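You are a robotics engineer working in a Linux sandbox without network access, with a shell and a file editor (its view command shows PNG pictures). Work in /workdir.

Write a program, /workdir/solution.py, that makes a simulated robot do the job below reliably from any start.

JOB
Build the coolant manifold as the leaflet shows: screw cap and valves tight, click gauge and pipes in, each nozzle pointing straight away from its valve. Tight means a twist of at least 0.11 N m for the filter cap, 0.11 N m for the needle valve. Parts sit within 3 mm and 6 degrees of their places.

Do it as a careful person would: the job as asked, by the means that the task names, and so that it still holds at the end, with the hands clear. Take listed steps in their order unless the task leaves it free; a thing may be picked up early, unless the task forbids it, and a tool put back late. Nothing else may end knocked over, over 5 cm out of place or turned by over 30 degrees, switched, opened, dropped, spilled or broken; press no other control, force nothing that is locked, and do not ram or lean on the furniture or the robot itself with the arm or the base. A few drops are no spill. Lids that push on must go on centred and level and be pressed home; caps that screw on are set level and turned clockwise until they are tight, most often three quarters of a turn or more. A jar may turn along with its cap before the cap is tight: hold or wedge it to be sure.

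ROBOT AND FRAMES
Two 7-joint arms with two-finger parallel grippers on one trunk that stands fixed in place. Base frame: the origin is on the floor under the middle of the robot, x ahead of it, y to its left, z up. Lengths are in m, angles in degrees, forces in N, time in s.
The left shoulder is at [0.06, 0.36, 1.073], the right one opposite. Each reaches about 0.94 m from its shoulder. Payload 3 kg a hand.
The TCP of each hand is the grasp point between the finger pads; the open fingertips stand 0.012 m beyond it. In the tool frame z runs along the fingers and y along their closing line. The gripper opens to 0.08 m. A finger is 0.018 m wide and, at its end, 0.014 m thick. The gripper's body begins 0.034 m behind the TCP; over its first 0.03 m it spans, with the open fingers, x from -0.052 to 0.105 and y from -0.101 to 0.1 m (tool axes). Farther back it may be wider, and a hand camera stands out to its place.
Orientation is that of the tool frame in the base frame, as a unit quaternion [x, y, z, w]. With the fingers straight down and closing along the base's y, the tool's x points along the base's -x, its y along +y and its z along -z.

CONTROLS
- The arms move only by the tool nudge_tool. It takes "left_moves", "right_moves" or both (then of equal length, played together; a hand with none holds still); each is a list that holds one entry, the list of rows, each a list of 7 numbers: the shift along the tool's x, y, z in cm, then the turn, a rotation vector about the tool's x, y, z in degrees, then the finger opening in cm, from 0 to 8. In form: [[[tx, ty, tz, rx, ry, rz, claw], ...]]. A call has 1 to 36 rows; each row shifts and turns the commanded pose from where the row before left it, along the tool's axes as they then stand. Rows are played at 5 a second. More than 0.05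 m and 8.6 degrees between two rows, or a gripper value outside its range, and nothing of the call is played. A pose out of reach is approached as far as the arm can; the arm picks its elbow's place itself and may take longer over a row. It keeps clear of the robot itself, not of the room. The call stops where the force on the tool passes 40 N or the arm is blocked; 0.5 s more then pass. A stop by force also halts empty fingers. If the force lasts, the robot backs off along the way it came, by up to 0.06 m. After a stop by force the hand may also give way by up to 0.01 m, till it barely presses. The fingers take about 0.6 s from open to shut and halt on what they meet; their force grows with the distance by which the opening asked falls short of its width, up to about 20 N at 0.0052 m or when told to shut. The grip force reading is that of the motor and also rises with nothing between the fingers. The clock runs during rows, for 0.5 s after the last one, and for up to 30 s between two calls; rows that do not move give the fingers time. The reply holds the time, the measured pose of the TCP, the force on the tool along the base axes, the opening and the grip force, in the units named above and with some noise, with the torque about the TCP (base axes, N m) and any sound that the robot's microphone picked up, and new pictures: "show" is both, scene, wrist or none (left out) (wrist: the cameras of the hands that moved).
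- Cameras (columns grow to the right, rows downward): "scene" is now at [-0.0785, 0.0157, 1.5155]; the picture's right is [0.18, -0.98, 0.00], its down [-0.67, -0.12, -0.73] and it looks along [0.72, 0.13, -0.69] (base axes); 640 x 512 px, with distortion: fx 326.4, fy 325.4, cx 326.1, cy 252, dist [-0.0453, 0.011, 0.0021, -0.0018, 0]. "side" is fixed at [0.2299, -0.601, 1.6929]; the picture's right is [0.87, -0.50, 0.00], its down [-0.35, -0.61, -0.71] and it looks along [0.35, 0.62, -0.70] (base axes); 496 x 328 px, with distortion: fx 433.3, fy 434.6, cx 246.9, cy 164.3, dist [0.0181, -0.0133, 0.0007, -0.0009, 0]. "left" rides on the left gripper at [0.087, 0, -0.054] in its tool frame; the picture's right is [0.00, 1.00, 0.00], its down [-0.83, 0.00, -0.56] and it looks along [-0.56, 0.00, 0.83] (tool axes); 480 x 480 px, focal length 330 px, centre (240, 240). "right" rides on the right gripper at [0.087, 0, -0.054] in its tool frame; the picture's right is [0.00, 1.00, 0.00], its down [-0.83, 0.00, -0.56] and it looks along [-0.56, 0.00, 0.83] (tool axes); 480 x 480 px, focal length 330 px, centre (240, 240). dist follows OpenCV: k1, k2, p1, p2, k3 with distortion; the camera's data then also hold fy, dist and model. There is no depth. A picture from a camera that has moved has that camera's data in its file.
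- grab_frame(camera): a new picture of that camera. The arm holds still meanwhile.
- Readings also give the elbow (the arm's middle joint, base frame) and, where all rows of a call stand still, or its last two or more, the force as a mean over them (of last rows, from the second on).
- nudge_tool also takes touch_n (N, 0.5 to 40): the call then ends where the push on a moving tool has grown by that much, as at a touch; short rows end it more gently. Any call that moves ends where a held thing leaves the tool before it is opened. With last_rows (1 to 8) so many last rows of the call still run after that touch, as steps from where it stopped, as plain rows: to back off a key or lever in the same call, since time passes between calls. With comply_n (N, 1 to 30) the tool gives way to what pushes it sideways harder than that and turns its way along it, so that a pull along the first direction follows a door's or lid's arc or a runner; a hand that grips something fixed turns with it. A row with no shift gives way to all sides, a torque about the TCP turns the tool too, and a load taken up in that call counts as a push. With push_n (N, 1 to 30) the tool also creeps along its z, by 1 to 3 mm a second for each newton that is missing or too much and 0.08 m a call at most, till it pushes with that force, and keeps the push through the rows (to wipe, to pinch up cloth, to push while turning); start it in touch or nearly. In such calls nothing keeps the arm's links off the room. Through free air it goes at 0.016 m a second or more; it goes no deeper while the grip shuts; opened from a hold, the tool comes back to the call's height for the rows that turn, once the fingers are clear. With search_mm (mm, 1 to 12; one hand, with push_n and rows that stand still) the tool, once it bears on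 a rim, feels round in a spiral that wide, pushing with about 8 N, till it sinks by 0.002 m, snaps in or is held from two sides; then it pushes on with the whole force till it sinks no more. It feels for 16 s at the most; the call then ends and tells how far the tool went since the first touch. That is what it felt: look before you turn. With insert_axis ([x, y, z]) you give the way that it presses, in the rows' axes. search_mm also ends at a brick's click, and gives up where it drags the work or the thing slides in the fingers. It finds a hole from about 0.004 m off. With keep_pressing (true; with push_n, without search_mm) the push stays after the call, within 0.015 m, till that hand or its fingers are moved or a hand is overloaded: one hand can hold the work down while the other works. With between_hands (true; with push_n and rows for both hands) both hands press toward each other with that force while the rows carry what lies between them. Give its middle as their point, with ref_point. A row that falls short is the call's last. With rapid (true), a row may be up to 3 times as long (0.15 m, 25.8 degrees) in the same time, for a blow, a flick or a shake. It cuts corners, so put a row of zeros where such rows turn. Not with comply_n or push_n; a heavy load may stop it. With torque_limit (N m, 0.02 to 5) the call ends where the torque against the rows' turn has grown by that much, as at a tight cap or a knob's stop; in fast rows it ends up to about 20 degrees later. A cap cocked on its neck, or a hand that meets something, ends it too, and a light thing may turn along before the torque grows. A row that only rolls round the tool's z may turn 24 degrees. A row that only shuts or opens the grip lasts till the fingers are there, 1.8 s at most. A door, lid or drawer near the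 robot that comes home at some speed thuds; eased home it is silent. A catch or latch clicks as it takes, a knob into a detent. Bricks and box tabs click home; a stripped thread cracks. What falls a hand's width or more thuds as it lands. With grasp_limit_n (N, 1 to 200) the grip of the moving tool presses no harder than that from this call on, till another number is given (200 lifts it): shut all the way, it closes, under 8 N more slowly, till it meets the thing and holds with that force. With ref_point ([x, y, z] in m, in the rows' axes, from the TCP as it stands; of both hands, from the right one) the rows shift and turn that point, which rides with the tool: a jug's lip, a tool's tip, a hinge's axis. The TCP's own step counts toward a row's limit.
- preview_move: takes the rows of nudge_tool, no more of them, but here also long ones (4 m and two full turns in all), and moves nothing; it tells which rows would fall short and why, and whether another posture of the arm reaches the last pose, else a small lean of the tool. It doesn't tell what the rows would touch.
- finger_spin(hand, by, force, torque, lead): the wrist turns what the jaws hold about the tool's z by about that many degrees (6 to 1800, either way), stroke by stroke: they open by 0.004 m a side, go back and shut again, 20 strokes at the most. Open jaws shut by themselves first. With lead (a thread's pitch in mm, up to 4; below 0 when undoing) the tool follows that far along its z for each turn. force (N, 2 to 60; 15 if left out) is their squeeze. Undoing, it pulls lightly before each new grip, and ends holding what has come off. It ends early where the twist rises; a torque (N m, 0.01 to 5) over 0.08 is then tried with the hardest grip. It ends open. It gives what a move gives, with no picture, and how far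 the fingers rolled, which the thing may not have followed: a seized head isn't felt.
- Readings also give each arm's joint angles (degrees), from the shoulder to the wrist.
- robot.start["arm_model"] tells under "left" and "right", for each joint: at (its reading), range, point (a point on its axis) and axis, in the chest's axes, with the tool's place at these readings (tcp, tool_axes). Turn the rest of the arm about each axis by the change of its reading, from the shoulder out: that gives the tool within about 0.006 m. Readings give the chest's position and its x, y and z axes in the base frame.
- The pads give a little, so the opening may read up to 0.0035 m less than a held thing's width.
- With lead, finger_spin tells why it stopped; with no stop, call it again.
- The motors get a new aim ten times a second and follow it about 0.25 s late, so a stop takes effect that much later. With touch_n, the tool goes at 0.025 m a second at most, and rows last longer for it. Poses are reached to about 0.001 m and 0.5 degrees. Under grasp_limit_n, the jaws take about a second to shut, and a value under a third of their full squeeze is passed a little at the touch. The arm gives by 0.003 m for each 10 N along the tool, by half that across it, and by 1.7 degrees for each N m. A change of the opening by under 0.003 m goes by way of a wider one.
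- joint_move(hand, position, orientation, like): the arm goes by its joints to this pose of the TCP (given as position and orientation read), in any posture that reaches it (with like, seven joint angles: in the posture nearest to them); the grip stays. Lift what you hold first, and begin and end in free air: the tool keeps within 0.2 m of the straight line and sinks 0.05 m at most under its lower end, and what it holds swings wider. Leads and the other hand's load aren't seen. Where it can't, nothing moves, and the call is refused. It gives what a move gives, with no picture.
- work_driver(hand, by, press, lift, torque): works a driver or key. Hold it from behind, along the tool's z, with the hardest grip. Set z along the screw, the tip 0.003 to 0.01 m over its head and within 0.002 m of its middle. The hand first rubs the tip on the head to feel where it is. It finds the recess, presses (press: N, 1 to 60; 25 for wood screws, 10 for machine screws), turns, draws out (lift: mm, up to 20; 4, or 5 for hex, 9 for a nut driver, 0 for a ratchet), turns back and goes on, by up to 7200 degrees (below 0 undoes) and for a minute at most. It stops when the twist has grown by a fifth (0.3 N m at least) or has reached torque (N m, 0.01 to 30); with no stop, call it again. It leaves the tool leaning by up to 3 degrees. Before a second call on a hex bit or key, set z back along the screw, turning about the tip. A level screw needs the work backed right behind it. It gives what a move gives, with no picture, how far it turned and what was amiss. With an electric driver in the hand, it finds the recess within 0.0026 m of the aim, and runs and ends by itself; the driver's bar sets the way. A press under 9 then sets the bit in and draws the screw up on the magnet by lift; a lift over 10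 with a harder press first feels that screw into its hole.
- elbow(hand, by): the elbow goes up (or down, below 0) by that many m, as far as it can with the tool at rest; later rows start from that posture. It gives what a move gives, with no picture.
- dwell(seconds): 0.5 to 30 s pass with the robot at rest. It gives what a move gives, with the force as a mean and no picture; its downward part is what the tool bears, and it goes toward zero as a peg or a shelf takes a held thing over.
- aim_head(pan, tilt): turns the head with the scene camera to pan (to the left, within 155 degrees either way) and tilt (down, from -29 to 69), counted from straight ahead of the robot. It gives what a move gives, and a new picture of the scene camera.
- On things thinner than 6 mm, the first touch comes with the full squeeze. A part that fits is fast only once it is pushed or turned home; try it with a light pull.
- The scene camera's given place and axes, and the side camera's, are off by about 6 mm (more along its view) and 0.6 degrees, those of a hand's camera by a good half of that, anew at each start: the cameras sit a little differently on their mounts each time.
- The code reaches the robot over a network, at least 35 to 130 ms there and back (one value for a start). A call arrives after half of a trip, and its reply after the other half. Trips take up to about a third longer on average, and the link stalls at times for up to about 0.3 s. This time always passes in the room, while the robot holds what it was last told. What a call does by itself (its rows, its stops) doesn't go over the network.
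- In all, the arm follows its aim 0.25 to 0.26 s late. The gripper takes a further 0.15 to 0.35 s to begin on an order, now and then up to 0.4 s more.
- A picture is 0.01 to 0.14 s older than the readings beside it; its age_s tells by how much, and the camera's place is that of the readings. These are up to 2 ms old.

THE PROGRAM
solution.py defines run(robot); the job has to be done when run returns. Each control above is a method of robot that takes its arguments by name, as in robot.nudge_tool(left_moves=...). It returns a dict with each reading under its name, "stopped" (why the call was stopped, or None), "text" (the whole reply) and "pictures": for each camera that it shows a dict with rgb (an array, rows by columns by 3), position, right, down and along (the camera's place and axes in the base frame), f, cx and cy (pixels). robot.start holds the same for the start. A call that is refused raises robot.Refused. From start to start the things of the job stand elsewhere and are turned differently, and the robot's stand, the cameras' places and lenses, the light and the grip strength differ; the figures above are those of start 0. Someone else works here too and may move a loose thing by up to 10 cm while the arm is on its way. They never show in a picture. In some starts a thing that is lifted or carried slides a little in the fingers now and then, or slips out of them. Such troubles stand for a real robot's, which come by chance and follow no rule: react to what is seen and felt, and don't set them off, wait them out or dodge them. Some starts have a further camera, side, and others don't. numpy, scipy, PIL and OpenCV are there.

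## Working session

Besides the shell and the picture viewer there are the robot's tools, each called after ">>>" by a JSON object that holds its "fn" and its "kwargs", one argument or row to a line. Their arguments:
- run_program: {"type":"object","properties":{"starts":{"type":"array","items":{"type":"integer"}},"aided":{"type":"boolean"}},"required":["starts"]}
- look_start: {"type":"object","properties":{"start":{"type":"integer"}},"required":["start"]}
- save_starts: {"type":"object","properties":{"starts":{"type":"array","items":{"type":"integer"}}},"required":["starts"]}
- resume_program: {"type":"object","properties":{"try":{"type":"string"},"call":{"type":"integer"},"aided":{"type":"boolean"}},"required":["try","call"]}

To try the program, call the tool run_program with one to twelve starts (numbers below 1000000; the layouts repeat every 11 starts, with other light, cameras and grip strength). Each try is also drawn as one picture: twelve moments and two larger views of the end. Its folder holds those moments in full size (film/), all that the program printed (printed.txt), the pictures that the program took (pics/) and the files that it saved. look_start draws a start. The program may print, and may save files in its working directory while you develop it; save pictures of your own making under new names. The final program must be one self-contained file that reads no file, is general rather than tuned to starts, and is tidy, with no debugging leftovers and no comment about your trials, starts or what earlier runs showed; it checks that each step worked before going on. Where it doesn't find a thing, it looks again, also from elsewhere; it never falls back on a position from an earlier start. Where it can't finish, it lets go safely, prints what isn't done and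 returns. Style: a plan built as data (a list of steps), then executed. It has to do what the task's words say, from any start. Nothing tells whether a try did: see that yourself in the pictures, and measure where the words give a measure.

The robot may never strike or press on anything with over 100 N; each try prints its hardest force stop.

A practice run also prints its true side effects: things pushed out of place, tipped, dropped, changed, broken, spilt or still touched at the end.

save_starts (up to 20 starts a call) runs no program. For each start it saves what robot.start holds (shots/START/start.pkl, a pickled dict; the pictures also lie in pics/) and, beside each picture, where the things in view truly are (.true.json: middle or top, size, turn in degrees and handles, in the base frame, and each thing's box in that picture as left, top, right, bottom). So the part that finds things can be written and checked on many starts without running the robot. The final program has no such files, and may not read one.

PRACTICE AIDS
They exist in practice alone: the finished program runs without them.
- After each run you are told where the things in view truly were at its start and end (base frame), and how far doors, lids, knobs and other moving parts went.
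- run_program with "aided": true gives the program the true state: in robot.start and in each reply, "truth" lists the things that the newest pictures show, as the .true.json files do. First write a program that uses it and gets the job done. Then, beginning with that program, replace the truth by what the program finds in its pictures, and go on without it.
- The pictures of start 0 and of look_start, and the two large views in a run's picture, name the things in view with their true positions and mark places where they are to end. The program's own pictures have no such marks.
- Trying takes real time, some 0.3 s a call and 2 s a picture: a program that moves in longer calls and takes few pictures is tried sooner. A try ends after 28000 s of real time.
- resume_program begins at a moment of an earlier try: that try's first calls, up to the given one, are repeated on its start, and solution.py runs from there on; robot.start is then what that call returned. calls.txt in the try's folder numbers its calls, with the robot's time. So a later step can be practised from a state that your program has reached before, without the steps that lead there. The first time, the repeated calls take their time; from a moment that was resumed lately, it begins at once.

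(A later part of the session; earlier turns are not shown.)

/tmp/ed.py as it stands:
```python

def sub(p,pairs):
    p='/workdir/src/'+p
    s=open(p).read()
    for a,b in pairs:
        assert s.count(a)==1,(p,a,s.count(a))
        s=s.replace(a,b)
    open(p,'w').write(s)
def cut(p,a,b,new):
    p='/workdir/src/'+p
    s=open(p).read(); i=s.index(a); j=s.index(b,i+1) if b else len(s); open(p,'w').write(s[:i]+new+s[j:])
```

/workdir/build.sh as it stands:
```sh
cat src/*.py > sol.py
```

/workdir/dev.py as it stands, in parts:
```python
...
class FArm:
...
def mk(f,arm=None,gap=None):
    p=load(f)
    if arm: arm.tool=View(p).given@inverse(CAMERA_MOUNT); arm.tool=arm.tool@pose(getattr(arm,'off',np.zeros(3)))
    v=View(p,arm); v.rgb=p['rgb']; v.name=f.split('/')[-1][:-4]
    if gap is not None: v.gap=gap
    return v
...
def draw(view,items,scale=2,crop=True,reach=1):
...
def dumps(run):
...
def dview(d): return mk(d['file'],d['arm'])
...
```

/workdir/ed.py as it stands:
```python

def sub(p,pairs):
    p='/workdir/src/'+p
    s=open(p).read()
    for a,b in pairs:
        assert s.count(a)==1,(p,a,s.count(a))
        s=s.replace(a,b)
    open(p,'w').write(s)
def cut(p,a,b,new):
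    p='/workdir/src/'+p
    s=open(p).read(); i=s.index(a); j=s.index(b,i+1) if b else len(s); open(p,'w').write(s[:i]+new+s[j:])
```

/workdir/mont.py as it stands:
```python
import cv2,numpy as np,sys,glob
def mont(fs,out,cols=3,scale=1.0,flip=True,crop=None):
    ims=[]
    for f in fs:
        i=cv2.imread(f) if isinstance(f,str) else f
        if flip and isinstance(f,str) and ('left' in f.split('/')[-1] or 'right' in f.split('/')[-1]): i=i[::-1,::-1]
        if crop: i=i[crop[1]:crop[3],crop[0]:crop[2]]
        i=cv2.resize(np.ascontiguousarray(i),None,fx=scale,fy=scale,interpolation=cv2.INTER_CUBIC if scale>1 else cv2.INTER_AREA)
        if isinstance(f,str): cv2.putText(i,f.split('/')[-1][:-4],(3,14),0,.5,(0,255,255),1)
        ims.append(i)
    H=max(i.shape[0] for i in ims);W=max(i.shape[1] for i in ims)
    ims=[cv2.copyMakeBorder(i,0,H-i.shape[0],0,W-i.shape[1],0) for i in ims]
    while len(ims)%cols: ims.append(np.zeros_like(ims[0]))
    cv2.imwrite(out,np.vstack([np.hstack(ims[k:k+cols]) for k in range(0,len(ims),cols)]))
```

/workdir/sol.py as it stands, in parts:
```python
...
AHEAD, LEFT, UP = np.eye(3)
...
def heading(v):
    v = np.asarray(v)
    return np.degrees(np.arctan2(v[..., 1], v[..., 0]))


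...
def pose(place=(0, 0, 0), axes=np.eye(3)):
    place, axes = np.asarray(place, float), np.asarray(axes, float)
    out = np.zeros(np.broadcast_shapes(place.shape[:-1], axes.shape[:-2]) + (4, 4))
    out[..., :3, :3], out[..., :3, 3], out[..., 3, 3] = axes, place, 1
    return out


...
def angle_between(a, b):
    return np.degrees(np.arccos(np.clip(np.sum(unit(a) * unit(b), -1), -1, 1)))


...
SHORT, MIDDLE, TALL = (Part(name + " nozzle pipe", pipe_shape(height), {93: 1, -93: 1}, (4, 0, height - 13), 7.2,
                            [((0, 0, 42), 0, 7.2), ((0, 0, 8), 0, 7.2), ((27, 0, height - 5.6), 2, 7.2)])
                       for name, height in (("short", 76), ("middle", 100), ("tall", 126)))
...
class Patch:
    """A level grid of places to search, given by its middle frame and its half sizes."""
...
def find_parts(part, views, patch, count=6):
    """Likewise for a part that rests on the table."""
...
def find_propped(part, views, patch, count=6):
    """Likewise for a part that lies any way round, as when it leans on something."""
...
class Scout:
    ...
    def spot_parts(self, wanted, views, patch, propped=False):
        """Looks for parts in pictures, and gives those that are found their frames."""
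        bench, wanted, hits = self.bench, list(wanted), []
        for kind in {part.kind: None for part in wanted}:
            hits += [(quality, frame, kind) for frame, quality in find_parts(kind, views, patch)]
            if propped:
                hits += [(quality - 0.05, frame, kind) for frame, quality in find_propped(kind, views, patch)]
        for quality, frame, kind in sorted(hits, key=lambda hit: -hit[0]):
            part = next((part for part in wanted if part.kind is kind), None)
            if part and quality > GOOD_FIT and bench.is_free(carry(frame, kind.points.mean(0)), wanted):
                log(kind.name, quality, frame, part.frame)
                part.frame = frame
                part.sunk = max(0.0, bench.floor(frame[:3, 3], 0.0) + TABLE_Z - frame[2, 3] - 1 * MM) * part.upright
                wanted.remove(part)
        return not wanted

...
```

```bash
cd /workdir && cat > t8.py <<'E'
from dev import *
run='runs/015_start25'
D=dumps(run)
a=FArm('right'); a.mount=[d for d in D if d['side']=='right'][-1]['mount']
views=[mk(run+'/pics/%d_right.png'%k,a) for k in (373,375)]
patch=Patch(pose([.75,-.2,.76]),(.22,.22))
t=time.time()
for f,q in find_parts(MIDDLE,views,patch)[:3]: print('flat',round(q,2),(f[:3,3]*1000).round(),heading(f[:3,0]).round(),angle_between(f[:3,2],UP).round())
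print(time.time()-t); t=time.time()
R=find_propped(MIDDLE,views,patch)
for f,q in R: print('prop',round(q,2),(f[:3,3]*1000).round(),heading(f[:3,0]).round(),angle_between(f[:3,2],UP).round())
print(time.time()-t)
f,q=max(R,key=lambda r:r[1])
mont([draw(v,[(MIDDLE.shape,f)],3) for v in views]+[v.rgb[::-1,::-1,::-1] for v in views],'/tmp/m.png',4)
E
python3 t8.py
```

```text
flat 0.72 [ 753. -300.  751.] -85.0 93.0
flat 0.4 [ 752. -300.  751.] 95.0 93.0
flat 0.22 [ 853. -356.  751.] -172.0 93.0
1.2095403671264648
prop 0.78 [ 748. -295.  760.] -86.0 95.0
prop 0.26 [617.  29. 777.] 34.0 60.0
prop 0.31 [952. -86. 820.] -10.0 140.0
prop 0.48 [821. -86. 748.] 17.0 2.0
prop 0.49 [977. -83. 804.] -91.0 80.0
prop 0.19 [927.   7. 753.] -106.0 89.0
2.264209032058716
```

View /tmp/m.png

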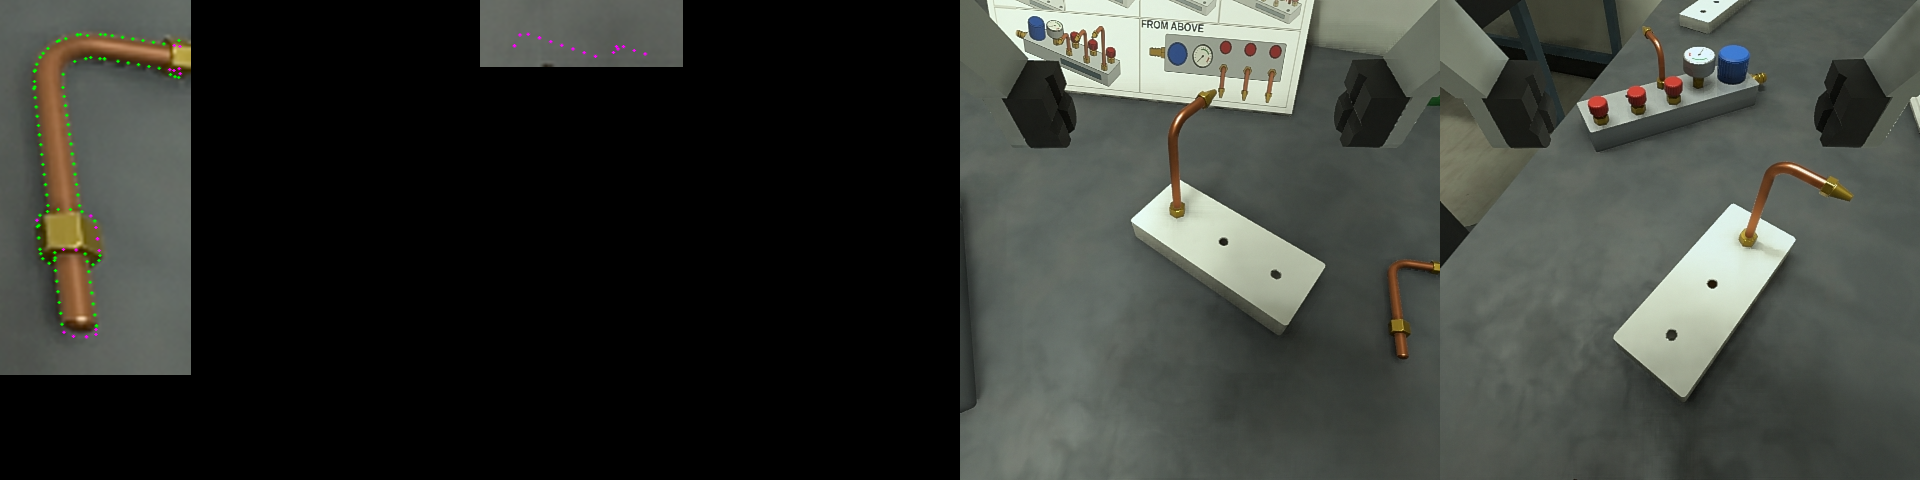

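```bash
cd /workdir && python3 - <<'E'
exec(open('/tmp/ed.py').read())
sub('40_scout.py',[("(quality - 0.05, frame, kind)","(quality - 0.12, frame, kind)")])
E
sh build.sh && cp sol.py solution.py && python3 -c "import sol"
```

```text
(no output)
```

>>> {"fn": "run_program", "kwargs": {
  "starts": [33,34,35,36,37,38,39,40,41,42,43]
}}

```text
start 33: the program ran to its end; ended at 1163 s after 365 calls; force stops 0; side effects: none; picture: runs/016_start33/film.png
truly, at the start (base frame, m): manifold block middle [0.812, 0.05, 0.759], turned -175.0 degrees; gauze strainer middle [0.706, 0.13, 0.764], turned -93.0 degrees; filter cap middle [0.628, -0.117, 0.756], turned -142.0 degrees; pressure gauge middle [0.867, 0.367, 0.766], turned 159.0 degrees; needle valve middle [0.606, 0.369, 0.758], turned -80.0 degrees; short nozzle pipe middle [0.834, -0.161, 0.784], turned 90.0 degrees; needle valve middle [0.745, 0.214, 0.758], turned -138.0 degrees; middle nozzle pipe middle [0.842, -0.205, 0.797], turned 116.0 degrees; needle valve middle [0.664, 0.127, 0.758], turned -8.0 degrees; tall nozzle pipe middle [0.824, -0.103, 0.809], turned 101.0 degrees; valve holder middle [0.715, 0.41, 0.75], turned -90.0 degrees; pipe holder middle [0.81, -0.161, 0.753], turned -79.0 degrees
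truly, at the end (base frame, m): manifold block middle [0.59, 0.072, 0.759], turned 90.0 degrees; gauze strainer middle [0.59, -0.003, 0.77], turned -94.0 degrees; filter cap middle [0.59, -0.003, 0.786], turned -136.0 degrees; pressure gauge middle [0.59, 0.047, 0.784], turned 92.0 degrees; needle valve middle [0.572, 0.184, 0.779], turned -101.0 degrees; short nozzle pipe middle [0.631, 0.09, 0.788], turned 91.0 degrees; needle valve middle [0.572, 0.137, 0.779], turned -144.0 degrees; middle nozzle pipe middle [0.631, 0.137, 0.8], turned 90.0 degrees; needle valve middle [0.572, 0.09, 0.779], turned 2.0 degrees; tall nozzle pipe middle [0.631, 0.184, 0.813], turned 90.0 degrees
  setback: the left arm stopped: stopped in row 13 (left hand): the held thing left the tool

start 34: the program ran to its end; ended at 1374 s after 460 calls; force stops 0; side effects: none; picture: runs/016_start34/film.png
truly, at the start (base frame, m): manifold block middle [0.714, 0.155, 0.759], turned 162.0 degrees; gauze strainer middle [0.703, -0.018, 0.764], turned 169.0 degrees; filter cap middle [0.666, -0.261, 0.756], turned 76.0 degrees; pressure gauge middle [0.677, 0.57, 0.766], turned 41.0 degrees; needle valve middle [0.592, 0.494, 0.758], turned -171.0 degrees; short nozzle pipe middle [0.895, -0.091, 0.784], turned 60.0 degrees; needle valve middle [0.622, 0.323, 0.758], turned -34.0 degrees; middle nozzle pipe middle [0.88, -0.133, 0.797], turned 85.0 degrees; needle valve middle [0.737, 0.554, 0.758], turned -68.0 degrees; tall nozzle pipe middle [0.917, -0.036, 0.809], turned 70.0 degrees
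truly, at the end (base frame, m): manifold block middle [0.605, 0.11, 0.759], turned 90.0 degrees; gauze strainer middle [0.606, 0.035, 0.77], turned 171.0 degrees; filter cap middle [0.605, 0.035, 0.786], turned 83.0 degrees; pressure gauge middle [0.605, 0.085, 0.784], turned 89.0 degrees; needle valve middle [0.587, 0.175, 0.779], turned 175.0 degrees; short nozzle pipe middle [0.646, 0.129, 0.788], turned 91.0 degrees; needle valve middle [0.587, 0.128, 0.779], turned -47.0 degrees; middle nozzle pipe middle [0.646, 0.175, 0.8], turned 90.0 degrees; needle valve middle [0.587, 0.222, 0.779], turned -52.0 degrees; tall nozzle pipe middle [0.646, 0.223, 0.813], turned 91.0 degrees

start 35: the program ran to its end; ended at 1195 s after 361 calls; force stops 0; side effects: none; picture: runs/016_start35/film.png
truly, at the start (base frame, m): manifold block middle [0.832, 0.109, 0.759], turned 176.0 degrees; gauze strainer middle [0.623, 0.033, 0.764], turned -80.0 degrees; filter cap middle [0.653, -0.202, 0.756], turned -8.0 degrees; pressure gauge middle [0.69, 0.196, 0.766], turned -127.0 degrees; needle valve middle [0.624, 0.511, 0.758], turned 42.0 degrees; short nozzle pipe middle [0.844, -0.048, 0.784], turned 116.0 degrees; needle valve middle [0.743, 0.271, 0.758], turned 70.0 degrees; middle nozzle pipe middle [0.871, -0.084, 0.797], turned 142.0 degrees; needle valve middle [0.653, 0.455, 0.758], turned 44.0 degrees; tall nozzle pipe middle [0.81, 0.0, 0.809], turned 126.0 degrees; pipe holder middle [0.823, -0.059, 0.753], turned -54.0 degrees; valve holder middle [0.715, 0.41, 0.75], turned -90.0 degrees
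truly, at the end (base frame, m): manifold block middle [0.64, 0.006, 0.759], turned 90.0 degrees; gauze strainer middle [0.641, -0.069, 0.77], turned 146.0 degrees; filter cap middle [0.641, -0.068, 0.786], turned 2.0 degrees; pressure gauge middle [0.64, -0.018, 0.784], turned 90.0 degrees; needle valve middle [0.622, 0.119, 0.779], turned 77.0 degrees; short nozzle pipe middle [0.685, 0.025, 0.796], turned 90.0 degrees; needle valve middle [0.622, 0.025, 0.779], turned 79.0 degrees; middle nozzle pipe middle [0.871, -0.084, 0.797], turned 142.0 degrees; needle valve middle [0.622, 0.072, 0.779], turned 83.0 degrees; tall nozzle pipe middle [0.81, 0.0, 0.809], turned 126.0 degrees
  setback: the left arm stopped: stopped in row 12 (left hand): the held thing left the tool
  setback: the short nozzle pipe doesn't go into its hole
  setback: the short nozzle pipe doesn't go into its hole
  setback: the short nozzle pipe doesn't go into its hole
  setback: the short nozzle pipe doesn't go into its hole
  setback: the short nozzle pipe doesn't go into its hole
  setback: the short nozzle pipe doesn't go into its hole
Not done: click the short pipe in; click the middle pipe in; click the tall pipe in

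start 36: the program ran to its end; ended at 1265 s after 452 calls; force stops 0; side effects: none; picture: runs/016_start36/film.png
truly, at the start (base frame, m): manifold block middle [0.8, 0.18, 0.759], turned 31.0 degrees; gauze strainer middle [0.607, -0.288, 0.764], turned 23.0 degrees; filter cap middle [0.677, -0.052, 0.756], turned -157.0 degrees; pressure gauge middle [0.741, 0.487, 0.754], turned 16.0 degrees; needle valve middle [0.618, 0.167, 0.758], turned 151.0 degrees; short nozzle pipe middle [0.824, -0.15, 0.784], turned 60.0 degrees; needle valve middle [0.721, 0.015, 0.758], turned -173.0 degrees; middle nozzle pipe middle [0.809, -0.192, 0.797], turned 85.0 degrees; needle valve middle [0.838, 0.422, 0.758], turned -77.0 degrees; tall nozzle pipe middle [0.845, -0.094, 0.809], turned 70.0 degrees; valve holder middle [0.669, 0.435, 0.75], turned -105.0 degrees
truly, at the end (base frame, m): manifold block middle [0.631, 0.038, 0.759], turned 61.0 degrees; gauze strainer middle [0.595, -0.028, 0.77], turned 41.0 degrees; filter cap middle [0.595, -0.027, 0.786], turned -156.0 degrees; pressure gauge middle [0.619, 0.017, 0.784], turned 62.0 degrees; needle valve middle [0.646, 0.104, 0.779], turned 172.0 degrees; short nozzle pipe middle [0.676, 0.035, 0.788], turned 63.0 degrees; needle valve middle [0.624, 0.063, 0.779], turned -169.0 degrees; middle nozzle pipe middle [0.698, 0.076, 0.8], turned 61.0 degrees; needle valve middle [0.669, 0.146, 0.779], turned -133.0 degrees; tall nozzle pipe middle [0.72, 0.117, 0.813], turned 61.0 degrees
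  setback: the left arm stopped: stopped in row 19 (left hand): the held thing left the tool

start 37: the program ran to its end; ended at 1082 s after 322 calls; force stops 0; side effects: none; picture: runs/016_start37/film.png
truly, at the start (base frame, m): manifold block middle [0.728, 0.068, 0.759], turned 4.0 degrees; gauze strainer middle [0.648, -0.119, 0.764], turned 104.0 degrees; filter cap middle [0.608, -0.24, 0.756], turned -135.0 degrees; pressure gauge middle [0.605, 0.437, 0.766], turned 54.0 degrees; needle valve middle [0.848, 0.314, 0.758], turned -81.0 degrees; short nozzle pipe middle [0.834, -0.177, 0.784], turned 56.0 degrees; needle valve middle [0.773, 0.142, 0.758], turned 139.0 degrees; middle nozzle pipe middle [0.816, -0.218, 0.797], turned 81.0 degrees; needle valve middle [0.789, 0.276, 0.758], turned 162.0 degrees; tall nozzle pipe middle [0.859, -0.124, 0.809], turned 66.0 degrees; pipe holder middle [0.814, -0.164, 0.753], turned -114.0 degrees; valve holder middle [0.715, 0.41, 0.75], turned -90.0 degrees
truly, at the end (base frame, m): manifold block middle [0.629, 0.062, 0.759], turned 91.0 degrees; gauze strainer middle [0.631, -0.013, 0.77], turned 105.0 degrees; filter cap middle [0.631, -0.012, 0.786], turned -124.0 degrees; pressure gauge middle [0.63, 0.038, 0.784], turned 141.0 degrees; needle valve middle [0.608, 0.174, 0.779], turned -109.0 degrees; short nozzle pipe middle [0.67, 0.083, 0.788], turned 93.0 degrees; needle valve middle [0.611, 0.08, 0.779], turned 151.0 degrees; middle nozzle pipe middle [0.669, 0.129, 0.8], turned 91.0 degrees; needle valve middle [0.61, 0.127, 0.779], turned 154.0 degrees; tall nozzle pipe middle [0.667, 0.176, 0.813], turned 91.0 degrees
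  setback: the left arm stopped: stopped in row 7 (left hand): the held thing left the tool

start 38: the program ran to its end; ended at 1045 s after 302 calls; force stops 0; side effects: none; picture: runs/016_start38/film.png
truly, at the start (base frame, m): manifold block middle [0.568, -0.491, 0.759], turned -138.0 degrees; gauze strainer middle [0.653, -0.541, 0.764], turned -110.0 degrees; filter cap middle [0.364, -0.544, 0.756], turned -75.0 degrees; pressure gauge middle [0.901, -0.134, 0.766], turned -32.0 degrees; needle valve middle [0.53, -0.295, 0.758], turned -35.0 degrees; short nozzle pipe middle [0.438, -0.7, 0.784], turned 48.0 degrees; needle valve middle [0.602, -0.262, 0.758], turned -37.0 degrees; middle nozzle pipe middle [0.414, -0.738, 0.797], turned 73.0 degrees; needle valve middle [0.559, -0.375, 0.758], turned -153.0 degrees; tall nozzle pipe middle [0.47, -0.65, 0.809], turned 58.0 degrees; pipe holder middle [0.42, -0.684, 0.753], turned -122.0 degrees; leaflet middle [0.797, -0.631, 0.873], turned -134.0 degrees; valve holder middle [0.76, -0.251, 0.75], turned -135.0 degrees
truly, at the end (base frame, m): manifold block middle [0.611, -0.456, 0.759], turned -172.0 degrees; gauze strainer middle [0.686, -0.445, 0.77], turned -119.0 degrees; filter cap middle [0.685, -0.446, 0.786], turned -76.0 degrees; pressure gauge middle [0.635, -0.452, 0.784], turned -173.0 degrees; needle valve middle [0.548, -0.482, 0.779], turned -27.0 degrees; short nozzle pipe middle [0.586, -0.418, 0.788], turned -170.0 degrees; needle valve middle [0.502, -0.489, 0.779], turned -24.0 degrees; middle nozzle pipe middle [0.541, -0.423, 0.801], turned -173.0 degrees; needle valve middle [0.595, -0.476, 0.779], turned -160.0 degrees; tall nozzle pipe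 middle [0.494, -0.43, 0.813], turned -172.0 degrees

start 39: the program ran to its end; ended at 1123 s after 365 calls; force stops 0; side effects: none; picture: runs/016_start39/film.png
truly, at the start (base frame, m): manifold block middle [0.819, 0.23, 0.759], turned -3.0 degrees; gauze strainer middle [0.8, 0.111, 0.764], turned -111.0 degrees; filter cap middle [0.676, -0.212, 0.756], turned -61.0 degrees; pressure gauge middle [0.8, 0.636, 0.766], turned 129.0 degrees; needle valve middle [0.594, 0.381, 0.758], turned -175.0 degrees; short nozzle pipe middle [0.897, -0.022, 0.784], turned 93.0 degrees; needle valve middle [0.626, 0.076, 0.758], turned 5.0 degrees; middle nozzle pipe middle [0.908, -0.065, 0.797], turned 118.0 degrees; needle valve middle [0.647, 0.349, 0.758], turned -8.0 degrees; tall nozzle pipe middle [0.885, 0.036, 0.809], turned 103.0 degrees; valve holder middle [0.715, 0.46, 0.75], turned -90.0 degrees
truly, at the end (base frame, m): manifold block middle [0.69, 0.144, 0.759], turned 105.0 degrees; gauze strainer middle [0.71, 0.072, 0.77], turned -111.0 degrees; filter cap middle [0.71, 0.072, 0.786], turned 130.0 degrees; pressure gauge middle [0.697, 0.12, 0.784], turned 107.0 degrees; needle valve middle [0.643, 0.248, 0.779], turned 175.0 degrees; short nozzle pipe middle [0.724, 0.173, 0.788], turned 107.0 degrees; needle valve middle [0.668, 0.157, 0.779], turned 7.0 degrees; middle nozzle pipe middle [0.712, 0.218, 0.8], turned 105.0 degrees; needle valve middle [0.655, 0.202, 0.779], turned 41.0 degrees; tall nozzle pipe middle [0.7, 0.263, 0.813], turned 106.0 degrees

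start 40: the program ran to its end; ended at 1167 s after 377 calls; force stops 0; side effects: none; picture: runs/016_start40/film.png
truly, at the start (base frame, m): manifold block middle [0.893, 0.128, 0.759], turned 103.0 degrees; gauze strainer middle [0.641, 0.205, 0.764], turned -109.0 degrees; filter cap middle [0.721, 0.075, 0.756], turned -150.0 degrees; pressure gauge middle [0.757, 0.554, 0.766], turned 15.0 degrees; needle valve middle [0.654, 0.36, 0.758], turned -93.0 degrees; short nozzle pipe middle [0.798, -0.194, 0.784], turned 43.0 degrees; needle valve middle [0.741, 0.252, 0.758], turned 143.0 degrees; middle nozzle pipe middle [0.772, -0.23, 0.797], turned 68.0 degrees; needle valve middle [0.622, 0.003, 0.758], turned -89.0 degrees; tall nozzle pipe middle [0.835, -0.147, 0.809], turned 53.0 degrees; valve holder middle [0.765, 0.41, 0.75], turned -90.0 degrees
truly, at the end (base frame, m): manifold block middle [0.691, -0.038, 0.759], turned 75.0 degrees; gauze strainer middle [0.672, -0.11, 0.77], turned -50.0 degrees; filter cap middle [0.672, -0.11, 0.786], turned -159.0 degrees; pressure gauge middle [0.685, -0.062, 0.784], turned 74.0 degrees; needle valve middle [0.679, -0.016, 0.779], turned -104.0 degrees; short nozzle pipe middle [0.736, -0.03, 0.788], turned 77.0 degrees; needle valve middle [0.691, 0.03, 0.779], turned 158.0 degrees; middle nozzle pipe middle [0.748, 0.014, 0.8], turned 74.0 degrees; needle valve middle [0.704, 0.075, 0.779], turned -165.0 degrees; tall nozzle pipe middle [0.761, 0.06, 0.813], turned 75.0 degrees

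start 41: the program ran to its end; ended at 1083 s after 348 calls; force stops 0; side effects: none; picture: runs/016_start41/film.png
truly, at the start (base frame, m): manifold block middle [0.735, 0.112, 0.759], turned -99.0 degrees; gauze strainer middle [0.58, 0.16, 0.764], turned -31.0 degrees; filter cap middle [0.631, -0.125, 0.756], turned 101.0 degrees; pressure gauge middle [0.813, 0.533, 0.766], turned -103.0 degrees; needle valve middle [0.609, 0.224, 0.758], turned -111.0 degrees; short nozzle pipe middle [0.783, -0.192, 0.784], turned 41.0 degrees; needle valve middle [0.83, 0.175, 0.758], turned 66.0 degrees; middle nozzle pipe middle [0.755, -0.227, 0.797], turned 67.0 degrees; needle valve middle [0.627, 0.491, 0.758], turned -131.0 degrees; tall nozzle pipe middle [0.82, -0.146, 0.809], turned 52.0 degrees; valve holder middle [0.715, 0.41, 0.75], turned -90.0 degrees
truly, at the end (base frame, m): manifold block middle [0.672, 0.084, 0.759], turned -108.0 degrees; gauze strainer middle [0.696, 0.154, 0.77], turned -34.0 degrees; filter cap middle [0.696, 0.154, 0.786], turned 95.0 degrees; pressure gauge middle [0.68, 0.107, 0.784], turned -109.0 degrees; needle valve middle [0.669, 0.016, 0.779], turned -78.0 degrees; short nozzle pipe middle [0.627, 0.078, 0.788], turned -105.0 degrees; needle valve middle [0.684, 0.061, 0.779], turned 68.0 degrees; middle nozzle pipe middle [0.613, 0.034, 0.8], turned -108.0 degrees; needle valve middle [0.654, -0.029, 0.779], turned -129.0 degrees; tall nozzle pipe middle [0.598, -0.01, 0.813], turned -108.0 degrees

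start 42: the program ran to its end; ended at 1163 s after 365 calls; force stops 0; side effects: none; picture: runs/016_start42/film.png
truly, at the start (base frame, m): manifold block middle [0.717, 0.013, 0.759], turned 178.0 degrees; gauze strainer middle [0.679, -0.078, 0.764], turned -94.0 degrees; filter cap middle [0.82, 0.153, 0.756], turned -38.0 degrees; pressure gauge middle [0.644, 0.23, 0.766], turned 140.0 degrees; needle valve middle [0.849, 0.494, 0.758], turned 127.0 degrees; short nozzle pipe middle [0.793, -0.151, 0.784], turned 57.0 degrees; needle valve middle [0.579, 0.173, 0.758], turned 75.0 degrees; middle nozzle pipe middle [0.775, -0.192, 0.797], turned 82.0 degrees; needle valve middle [0.665, 0.131, 0.758], turned 7.0 degrees; tall nozzle pipe middle [0.817, -0.097, 0.809], turned 67.0 degrees; valve holder middle [0.715, 0.41, 0.75], turned -90.0 degrees
truly, at the end (base frame, m): manifold block middle [0.591, -0.043, 0.759], turned -91.0 degrees; gauze strainer middle [0.591, 0.032, 0.77], turned -96.0 degrees; filter cap middle [0.592, 0.031, 0.786], turned -22.0 degrees; pressure gauge middle [0.591, -0.019, 0.784], turned -93.0 degrees; needle valve middle [0.607, -0.156, 0.779], turned 149.0 degrees; short nozzle pipe middle [0.549, -0.062, 0.788], turned -89.0 degrees; needle valve middle [0.608, -0.109, 0.779], turned 97.0 degrees; middle nozzle pipe middle [0.549, -0.108, 0.8], turned -90.0 degrees; needle valve middle [0.608, -0.062, 0.779], turned 12.0 degrees; tall nozzle pipe middle [0.548, -0.156, 0.813], turned -90.0 degrees

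start 43: the program ran to its end; ended at 1112 s after 353 calls; force stops 0; side effects: none; picture: runs/016_start43/film.png
truly, at the start (base frame, m): manifold block middle [0.81, 0.129, 0.759], turned 89.0 degrees; gauze strainer middle [0.697, 0.1, 0.764], turned 64.0 degrees; filter cap middle [0.746, -0.274, 0.756], turned -28.0 degrees; pressure gauge middle [0.646, 0.173, 0.766], turned 17.0 degrees; needle valve middle [0.591, 0.402, 0.758], turned -16.0 degrees; short nozzle pipe middle [0.781, -0.143, 0.784], turned 87.0 degrees; needle valve middle [0.788, 0.563, 0.749], turned -37.0 degrees; middle nozzle pipe middle [0.787, -0.187, 0.797], turned 112.0 degrees; needle valve middle [0.679, 0.306, 0.749], turned 128.0 degrees; tall nozzle pipe middle [0.775, -0.084, 0.809], turned 97.0 degrees; valve holder middle [0.742, 0.431, 0.75], turned -120.0 degrees; pipe holder middle [0.757, -0.142, 0.753], turned -83.0 degrees
truly, at the end (base frame, m): manifold block middle [0.588, -0.041, 0.759], turned 92.0 degrees; gauze strainer middle [0.591, -0.115, 0.77], turned 66.0 degrees; filter cap middle [0.591, -0.115, 0.786], turned -11.0 degrees; pressure gauge middle [0.589, -0.065, 0.784], turned 92.0 degrees; needle valve middle [0.569, 0.024, 0.779], turned -14.0 degrees; short nozzle pipe middle [0.629, -0.021, 0.788], turned 92.0 degrees; needle valve middle [0.567, 0.071, 0.779], turned 116.0 degrees; middle nozzle pipe middle [0.627, 0.026, 0.8], turned 92.0 degrees; needle valve middle [0.57, -0.023, 0.779], turned 66.0 degrees; tall nozzle pipe middle [0.626, 0.073, 0.813], turned 92.0 degrees
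```

```bash
cd /workdir; grep -n "short nozzle pipe\|grasp\|closed\|held\|foot\|hop\|down\| in \|SETBACK\|feel\|press" runs/016_start35/log.txt | sed -n '/short nozzle pipe.*/,$p' | awk -F: '$1>215' | cut -c1-150 | head -90
```

```text
226:1023 grasp 2.81e-09 left 0 True 0.0201
227:1027 feel None [-1.1, 0.3, -0.8]
228:1029 closed 0.75 0.0201 40.4 [0.1, 0.1, -0.1] 0.00814
230:1035 SETBACK the left arm stopped: stopped in row 12 (left hand): the held thing left the tool; the commanded pose is now the measured one
256:1093 grasp 3.17e-09 left 0 True 0.0201
257:1096 feel None [-0.4, -0.3, -0.6]
258:1101 closed 0.804 0.0205 39.6 [0.3, -0.1, -0.0] 0.0192
261:1111 held 0.782 0.804 [-0.0, -0.0, -0.3] 1.21e-06
263:1121 feel stopped in row 6 (le [-0.2, -0.3, -0.1]
264:1121 down 29 [0.4, -0.6, 0.0]
265:1145 press None [-0.41, -0.04, 7.4] 
267:1145 in 23.6 
278:1271 pressure gauge 0.694 [690.0 196.3 740.0 y0.0 t0.0] [690.2 196.4 740.0 y0.0 t0.0]
281:1277 pressure gauge 0.695 [690.0 196.3 740.0 y-126.0 t0.0] [690.0 196.3 740.0 y-126.0 t0.0]
284:1283 pressure gauge 0.66 [690.1 196.0 740.0 y-126.0 t0.0] [690.0 196.3 740.0 y-126.0 t0.0]
285:1283 grasp 1.59e-09 left 0 True 0.0392
286:1286 feel None [-0.3, 0.4, 1.1]
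287:1290 closed 0.793 0.0389 39.5 [-0.5, -0.2, -0.1] 0.0247
290:1302 held 0.75 0.793 [0.0, -0.0, -0.0] 0
292:1317 feel stopped in row 14 (l [0.7, 0.5, -2.7]
293:1317 down 18 [-0.2, 0.4, -0.0]
294:1317 in 18 snap
307:1338 short nozzle pipe 0.725 [823.6 -58.9 746.0 y26.9 t0.1] [822.8 -58.8 746.0 y26.6 t0.1]
312:1344 short nozzle pipe 0.775 [823.3 -58.7 746.6 y26.6 t0.2] [823.6 -58.9 746.0 y26.9 t0.1]
313:1344 grasp 2.44 right 25 True 0.0072
314:1346 feel None [-0.7, 0.0, -0.4]
315:1351 closed 0.609 0.0071 39.5 [0.5, 0.1, 0.0] 0.00507
318:1364 held 0.515 0.609 [0.0, -0.0, -0.3] 0
320:1364 foot 0.625 [-0.6, -0.1, 0.0]
321:1373 feel None [-0.6, -0.2, 2.4]
322:1373 hop (0, 0) 22.2 [2.4, 0.3] [0.6, 0.1]
323:1375 feel stopped in row 4 (ri [0.6, 0.3, -0.1]
324:1375 down 21.3 [2.0, 0.3, 0.0]
325:1380 press None [-0.01, -0.78, 5.74] 
326:1380 in 19.1 
327:1382 SETBACK the short nozzle pipe doesn't go into its hole
330:1390 held 0.529 0.609 [0.0, 0.0, -1.1] 0
334:1396 held 0.483 0.609 [0.0, -0.0, -0.2] 0
336:1397 foot 0.622 [-0.8, -0.2, -0.0]
337:1407 feel None [0.2, -1.3, 2.1]
338:1407 hop (0, 0) 23.1 [1.8, 0.7] [0.8, 0.2]
339:1408 feel stopped in row 3 (ri [0.8, 0.6, -0.1]
340:1408 down 21.4 [1.8, 0.6, 0.0]
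341:1413 press None [-1.34, -1.2, 5.68] 
342:1413 in 19.3 
343:1416 SETBACK the short nozzle pipe doesn't go into its hole
346:1422 held 0.509 0.609 [-0.0, 0.0, -0.3] 0
350:1427 held 0.495 0.609 [0.0, 0.0, -0.6] 0
352:1428 foot 0.602 [-1.1, -0.2, -0.0]
353:1442 feel None [-0.1, -0.9, 0.4]
354:1442 hop (0, 0) 22.6 [1.2, 0.0] [1.1, 0.2]
355:1443 feel stopped in row 3 (ri [0.5, 0.0, -1.2]
356:1443 down 20.8 [1.1, 0.5, -0.0]
357:1448 press None [-0.51, -0.92, 5.82] 
358:1448 in 19 
359:1450 SETBACK the short nozzle pipe doesn't go into its hole
362:1456 held 0.509 0.609 [-0.0, -0.0, -0.2] 0
366:1461 held 0.496 0.609 [0.0, -0.0, -0.2] 0
368:1462 foot 0.616 [-0.8, -0.4, -0.0]
369:1474 feel None [0.2, -0.3, 0.7]
370:1474 hop (0, 0) 22.9 [1.4, 0.5] [0.8, 0.4]
371:1476 feel stopped in row 4 (ri [0.3, 0.6, -0.7]
372:1476 down 21.2 [0.9, 0.6, -0.0]
373:1481 press None [-0.36, -0.32, 5.72] 
374:1481 in 19.1 
375:1483 SETBACK the short nozzle pipe doesn't go into its hole
378:1490 held 0.526 0.609 [0.0, 0.0, -1.0] 1.21e-06
382:1496 held 0.495 0.609 [0.0, -0.0, -1.4] 0
384:1496 foot 0.571 [0.2, -0.2, 0.0]
385:1505 feel None [-1.1, -0.6, 0.0]
386:1505 hop (0, 0) 23.7 [-0.5, 0.3] [-0.2, 0.2]
387:1506 feel stopped in row 3 (ri [-0.7, -0.3, -0.3]
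388:1506 down 22.7 [0.4, 0.7, 0.0]
389:1511 press None [-0.52, -1.05, 5.6] 
390:1511 in 20.1 
391:1514 SETBACK the short nozzle pipe doesn't go into its hole
394:1520 held 0.51 0.609 [-0.0, 0.1, -1.1] 8.54e-07
398:1526 held 0.504 0.609 [0.0, -0.0, -0.5] 0
400:1527 foot 0.627 [-0.8, -0.3, 0.0]
401:1540 feel None [-0.5, 0.1, 2.3]
402:1540 hop (0, 0) 23.8 [1.9, 0.3] [0.8, 0.3]
403:1541 feel stopped in row 4 (ri [-1.5, 0.3, 0.2]
404:1541 down 22.9 [1.3, 0.2, 0.0]
405:1547 press None [-0.86, -0.39, 5.73] 
406:1547 in 20.5 
407:1550 SETBACK the short nozzle pipe doesn't go into its hole
408:1553 feel stopped in row 11 (r [0.0, 0.8, -0.3]
```

```bash
cd /workdir && grep -v " go \|elbow\|ELBOW" runs/016_start37/log.txt | sed -n '/third valve/,/gauge in/p' | cut -c1-170; for s in 33 34 36 37 38 39 40 41 42 43; do echo "== $s"; awk '$2=="grasp"{g=$4" l"$5} $2=="foot"{f=$3" "$4$5$6} $2=="hop"{h=h" "int($5)} $2=="down"{d=$3} $2=="off"{o=$4} $2=="Done:"{ if ($0 ~ "pipe") printf "%s %s foot %s hops%s down %s yaw %.1f\n",$5,g,f,h,d,o; h=""}' runs/016_start$s/log.txt; done
```

```text
1088 Done: screw the third valve in
1094 pressure gauge 0.683 [605.5 437.4 740.0 y0.0 t0.0] [605.8 436.8 740.0 y0.0 t0.0]
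1098 pressure gauge 0.673 [605.5 437.3 740.0 y53.0 t0.0] [605.5 437.4 740.0 y53.0 t0.0]
1103 pressure gauge 0.668 [605.7 437.4 740.0 y53.0 t0.0] [605.5 437.3 740.0 y53.0 t0.0]
1103 grasp 4.83e-09 left 0 True 0.0392
1105 feel None [1.0, 0.1, -0.5]
1110 closed 0.819 0.0389 31.2 [0.8, -0.1, 0.0] 0.105
1117 SETBACK the left arm stopped: stopped in row 7 (left hand): the held thing left the tool; the commanded pose is now the measured one
1136 block 0.814 [628.3 77.8 740.0 y91.6 t0.0] [628.2 77.7 740.0 y91.6 t0.0]
1140 pressure gauge 0.594 [604.8 437.7 759.9 y-125.5 t90.0] None
1152 block 0.789 [628.3 77.6 740.0 y91.7 t0.0] [628.3 77.8 740.0 y91.6 t0.0]
1161 pressure gauge 0.554 [604.4 437.9 759.9 y-125.8 t90.0] [604.8 437.7 759.9 y-125.5 t90.0]
1171 pressure gauge 0.522 [604.8 437.7 761.2 y-125.6 t92.0] [604.4 437.9 759.9 y-125.8 t90.0]
1171 grasp 4.09 left 50 False 0.0392
1174 feel None [0.4, -0.3, -0.3]
1179 closed 0.619 0.039 30.8 [-0.2, -0.2, -0.1] 0
1205 held 0.585 0.619 [0.0, 0.0, 0.2] 0
1205 block 0.647 [628.2 77.7 740.0 y91.7 t0.0] [628.3 77.6 740.0 y91.7 t0.0]
1210 feel stopped in row 7 (le [-0.4, 0.5, 0.1]
1210 down 28.2 [0.3, 0.5, 0.0]
1216 press stopped in row 10 (left hand): it sank and bears again, or is held from two sides; the commanded pose is now the measured one [-0.32, 0.53, 0.62] snap
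1216 searched 17.7 : [-0.0004, -0.0004, -0.0106]
1216 in 17.7 snap
1223 block 0.711 [628.4 77.9 740.0 y91.6 t0.0] [628.2 77.7 740.0 y91.7 t0.0]
1223 check 0.601 [629.7 37.7 757.3 y-28.4 t0.0] [629.5 37.9 758.0 y-28.4 t0.0]
1223 off -0.000656 51
1223 Done: click the gauge in
== 33
short right l20 foot 0.598 [0.5,0.1,-0.0] hops 29 21 down 9.64 yaw -0.1
middle right l5 foot 0.521 [0.1,0.1,0.0] hops 22 down 10.8 yaw 0.9
tall right l10 foot 0.465 [0.5,-0.2,-0.0] hops 23 down 10.3 yaw 1.0
== 34
short right l35 foot 0.587 [0.5,0.3,-0.0] hops 28 21 down 9.95 yaw -0.0
middle right l20 foot 0.507 [-0.3,-0.4,-0.0] hops 22 down 10.7 yaw 0.1
tall right l40 foot 0.489 [-0.1,0.2,-0.0] hops 28 23 down 9.27 yaw 1.7
== 36
short right l20 foot 0.612 [0.5,0.7,0.0] hops 28 27 28 27 28 28 28 21 down 8.9 yaw 0.4
middle right l5 foot 0.558 [-0.1,-0.2,-0.0] hops 22 down 10.9 yaw 0.5
tall right l20 foot 0.519 [0.7,-0.3,0.0] hops 22 down 8.89 yaw 0.7
== 37
short right l20 foot 0.555 [-0.3,1.2,-0.0] hops 23 down 9.41 yaw 1.6
middle right l0 foot 0.545 [0.1,-0.1,0.0] hops 22 down 9.38 yaw 0.2
tall right l20 foot 0.531 [0.1,-0.3,0.0] hops 23 down 10.5 yaw 0.2
== 38
short right l20 foot 0.585 [-0.1,0.7,-0.0] hops 29 21 down 10.4 yaw 3.3
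middle right l0 foot 0.429 [-0.2,0.1,-0.0] hops 21 down 9.5 yaw -0.2
tall right l5 foot 0.538 [0.6,-0.2,-0.0] hops 29 22 down 9.35 yaw 1.0
== 39
short right l40 foot 0.551 [0.1,0.5,-0.0] hops 28 23 down 9.33 yaw 0.7
middle right l35 foot 0.596 [0.0,-0.2,0.0] hops 28 22 down 9.39 yaw -0.8
tall left l30 foot 0.551 [0.2,-0.5,0.0] hops 28 21 down 8.91 yaw 0.3
== 40
short right l20 foot 0.581 [-0.1,1.4,0.0] hops 29 28 28 27 29 28 23 down 12 yaw 2.4
middle right l5 foot 0.513 [-0.1,0.2,-0.0] hops 22 down 10.8 yaw -0.5
tall right l20 foot 0.407 [-0.2,0.4,-0.0] hops 21 down 10.5 yaw 1.1
== 41
short right l20 foot 0.562 [-0.4,1.1,0.0] hops 21 down 12.9 yaw 3.6
middle right l0 foot 0.543 [0.1,-0.2,0.0] hops 29 22 down 10.3 yaw 0.4
tall right l5 foot 0.544 [0.7,-0.3,0.0] hops 22 down 8.9 yaw 0.4
== 42
short right l20 foot 0.569 [-0.2,0.6,0.0] hops 23 down 13.9 yaw 1.7
middle right l0 foot 0.507 [0.0,-0.0,-0.0] hops 29 21 down 10.6 yaw 0.7
tall right l5 foot 0.49 [0.9,-0.1,-0.0] hops 28 28 28 28 22 down 9.03 yaw 0.9
== 43
short right l20 foot 0.568 [0.3,0.1,-0.0] hops 28 22 down 9.88 yaw 0.4
middle right l0 foot 0.513 [-0.0,0.3,-0.0] hops 21 down 9.89 yaw -0.1
tall right l0 foot 0.464 [0.3,0.1,-0.0] hops 21 down 10.1 yaw 0.4
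```

```bash
cd /workdir && cat > t8.py <<'E'
from dev import *
run='runs/016_start35'
D=[d for d in dumps(run) if d['kind'].startswith('short')]
print([(d['tag'],d['file'][-13:]) for d in D])
ims=[]
for d in D[:2]+D[-1:]:
    v=dview(d); ims.append(cv2.resize(np.ascontiguousarray(v.rgb[::-1,::-1,::-1]),None,fx=1.3,fy=1.3,interpolation=cv2.INTER_CUBIC))
mont(ims,'/tmp/m.png',3)
E
python3 t8.py; ls runs/016_start35/film
```

```text
[('closed', '322_right.png'), ('held', '325_right.png'), ('held', '334_right.png'), ('held', '337_right.png'), ('held', '348_right.png'), ('held', '350_right.png'), ('held', '363_right.png'), ('held', '365_right.png'), ('held', '379_right.png'), ('held', '381_right.png'), ('held', '390_right.png'), ('held', '392_right.png')]
00_0s.png
01_21s.png
02_62s.png
03_89s.png
04_146s.png
05_184s.png
06_277s.png
07_394s.png
08_569s.png
09_761s.png
10_1062s.png
11_1195s.png
```

View /tmp/m.png

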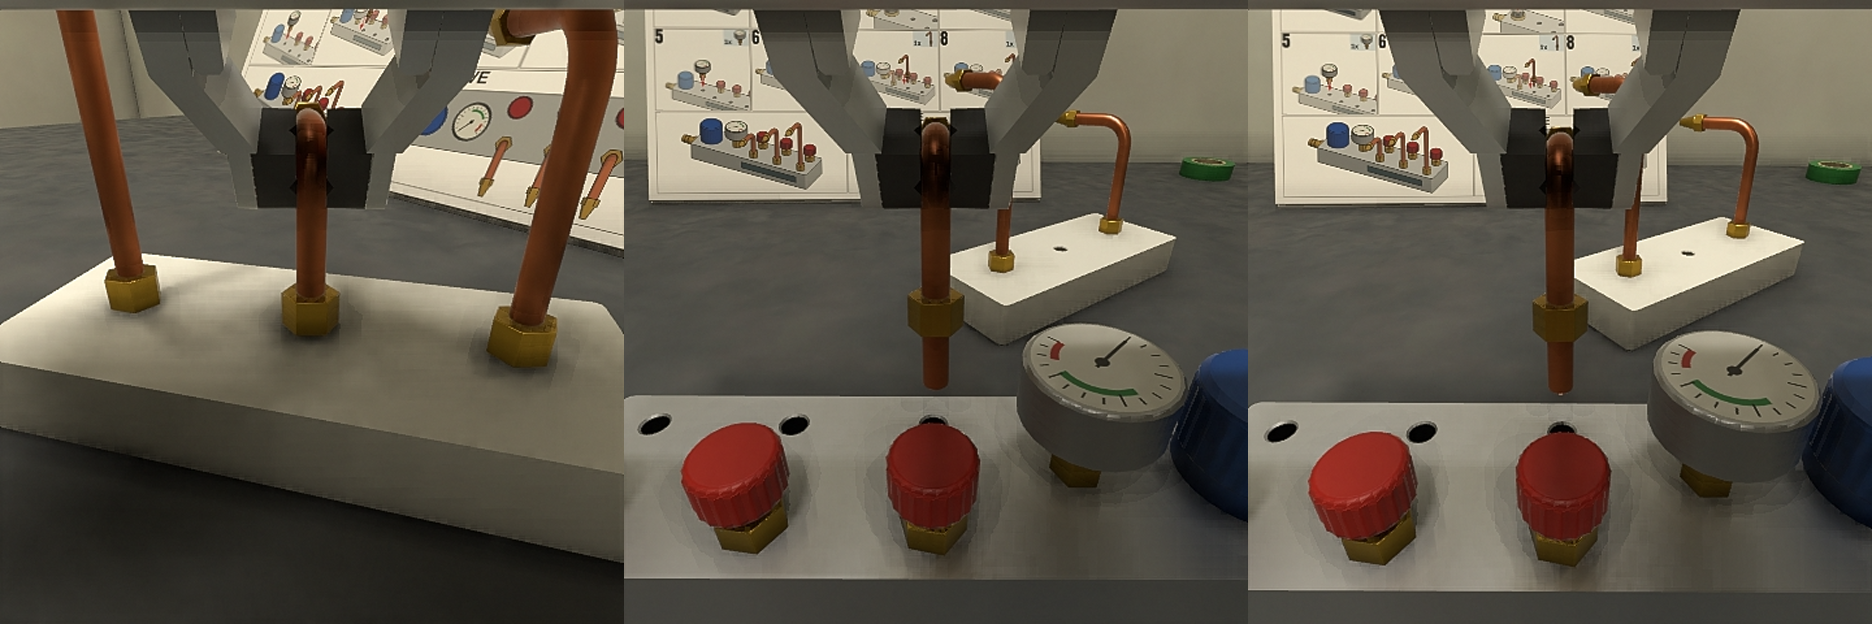

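```bash
cd /workdir && cat > t8.py <<'E'
from dev import *
rows=[]
for s in (35,33,40,41,42):
    D=[d for d in dumps('runs/016_start%d'%s) if d['kind'].startswith('short')]
    for d in D[:2]:
        v=dview(d); im=np.ascontiguousarray(v.rgb[::-1,::-1,::-1][50:320,205:275]); im=np.clip((im/255.)**.6*255,0,255).astype(np.uint8)
        im=cv2.resize(im,None,fx=2.7,fy=2.7,interpolation=cv2.INTER_CUBIC); cv2.putText(im,'%d %s'%(s,d['tag']),(2,14),0,.5,(0,255,255)); rows.append(im)
mont(rows,'/tmp/m.png',10)
E
python3 t8.py
```

```text
(no output)
```

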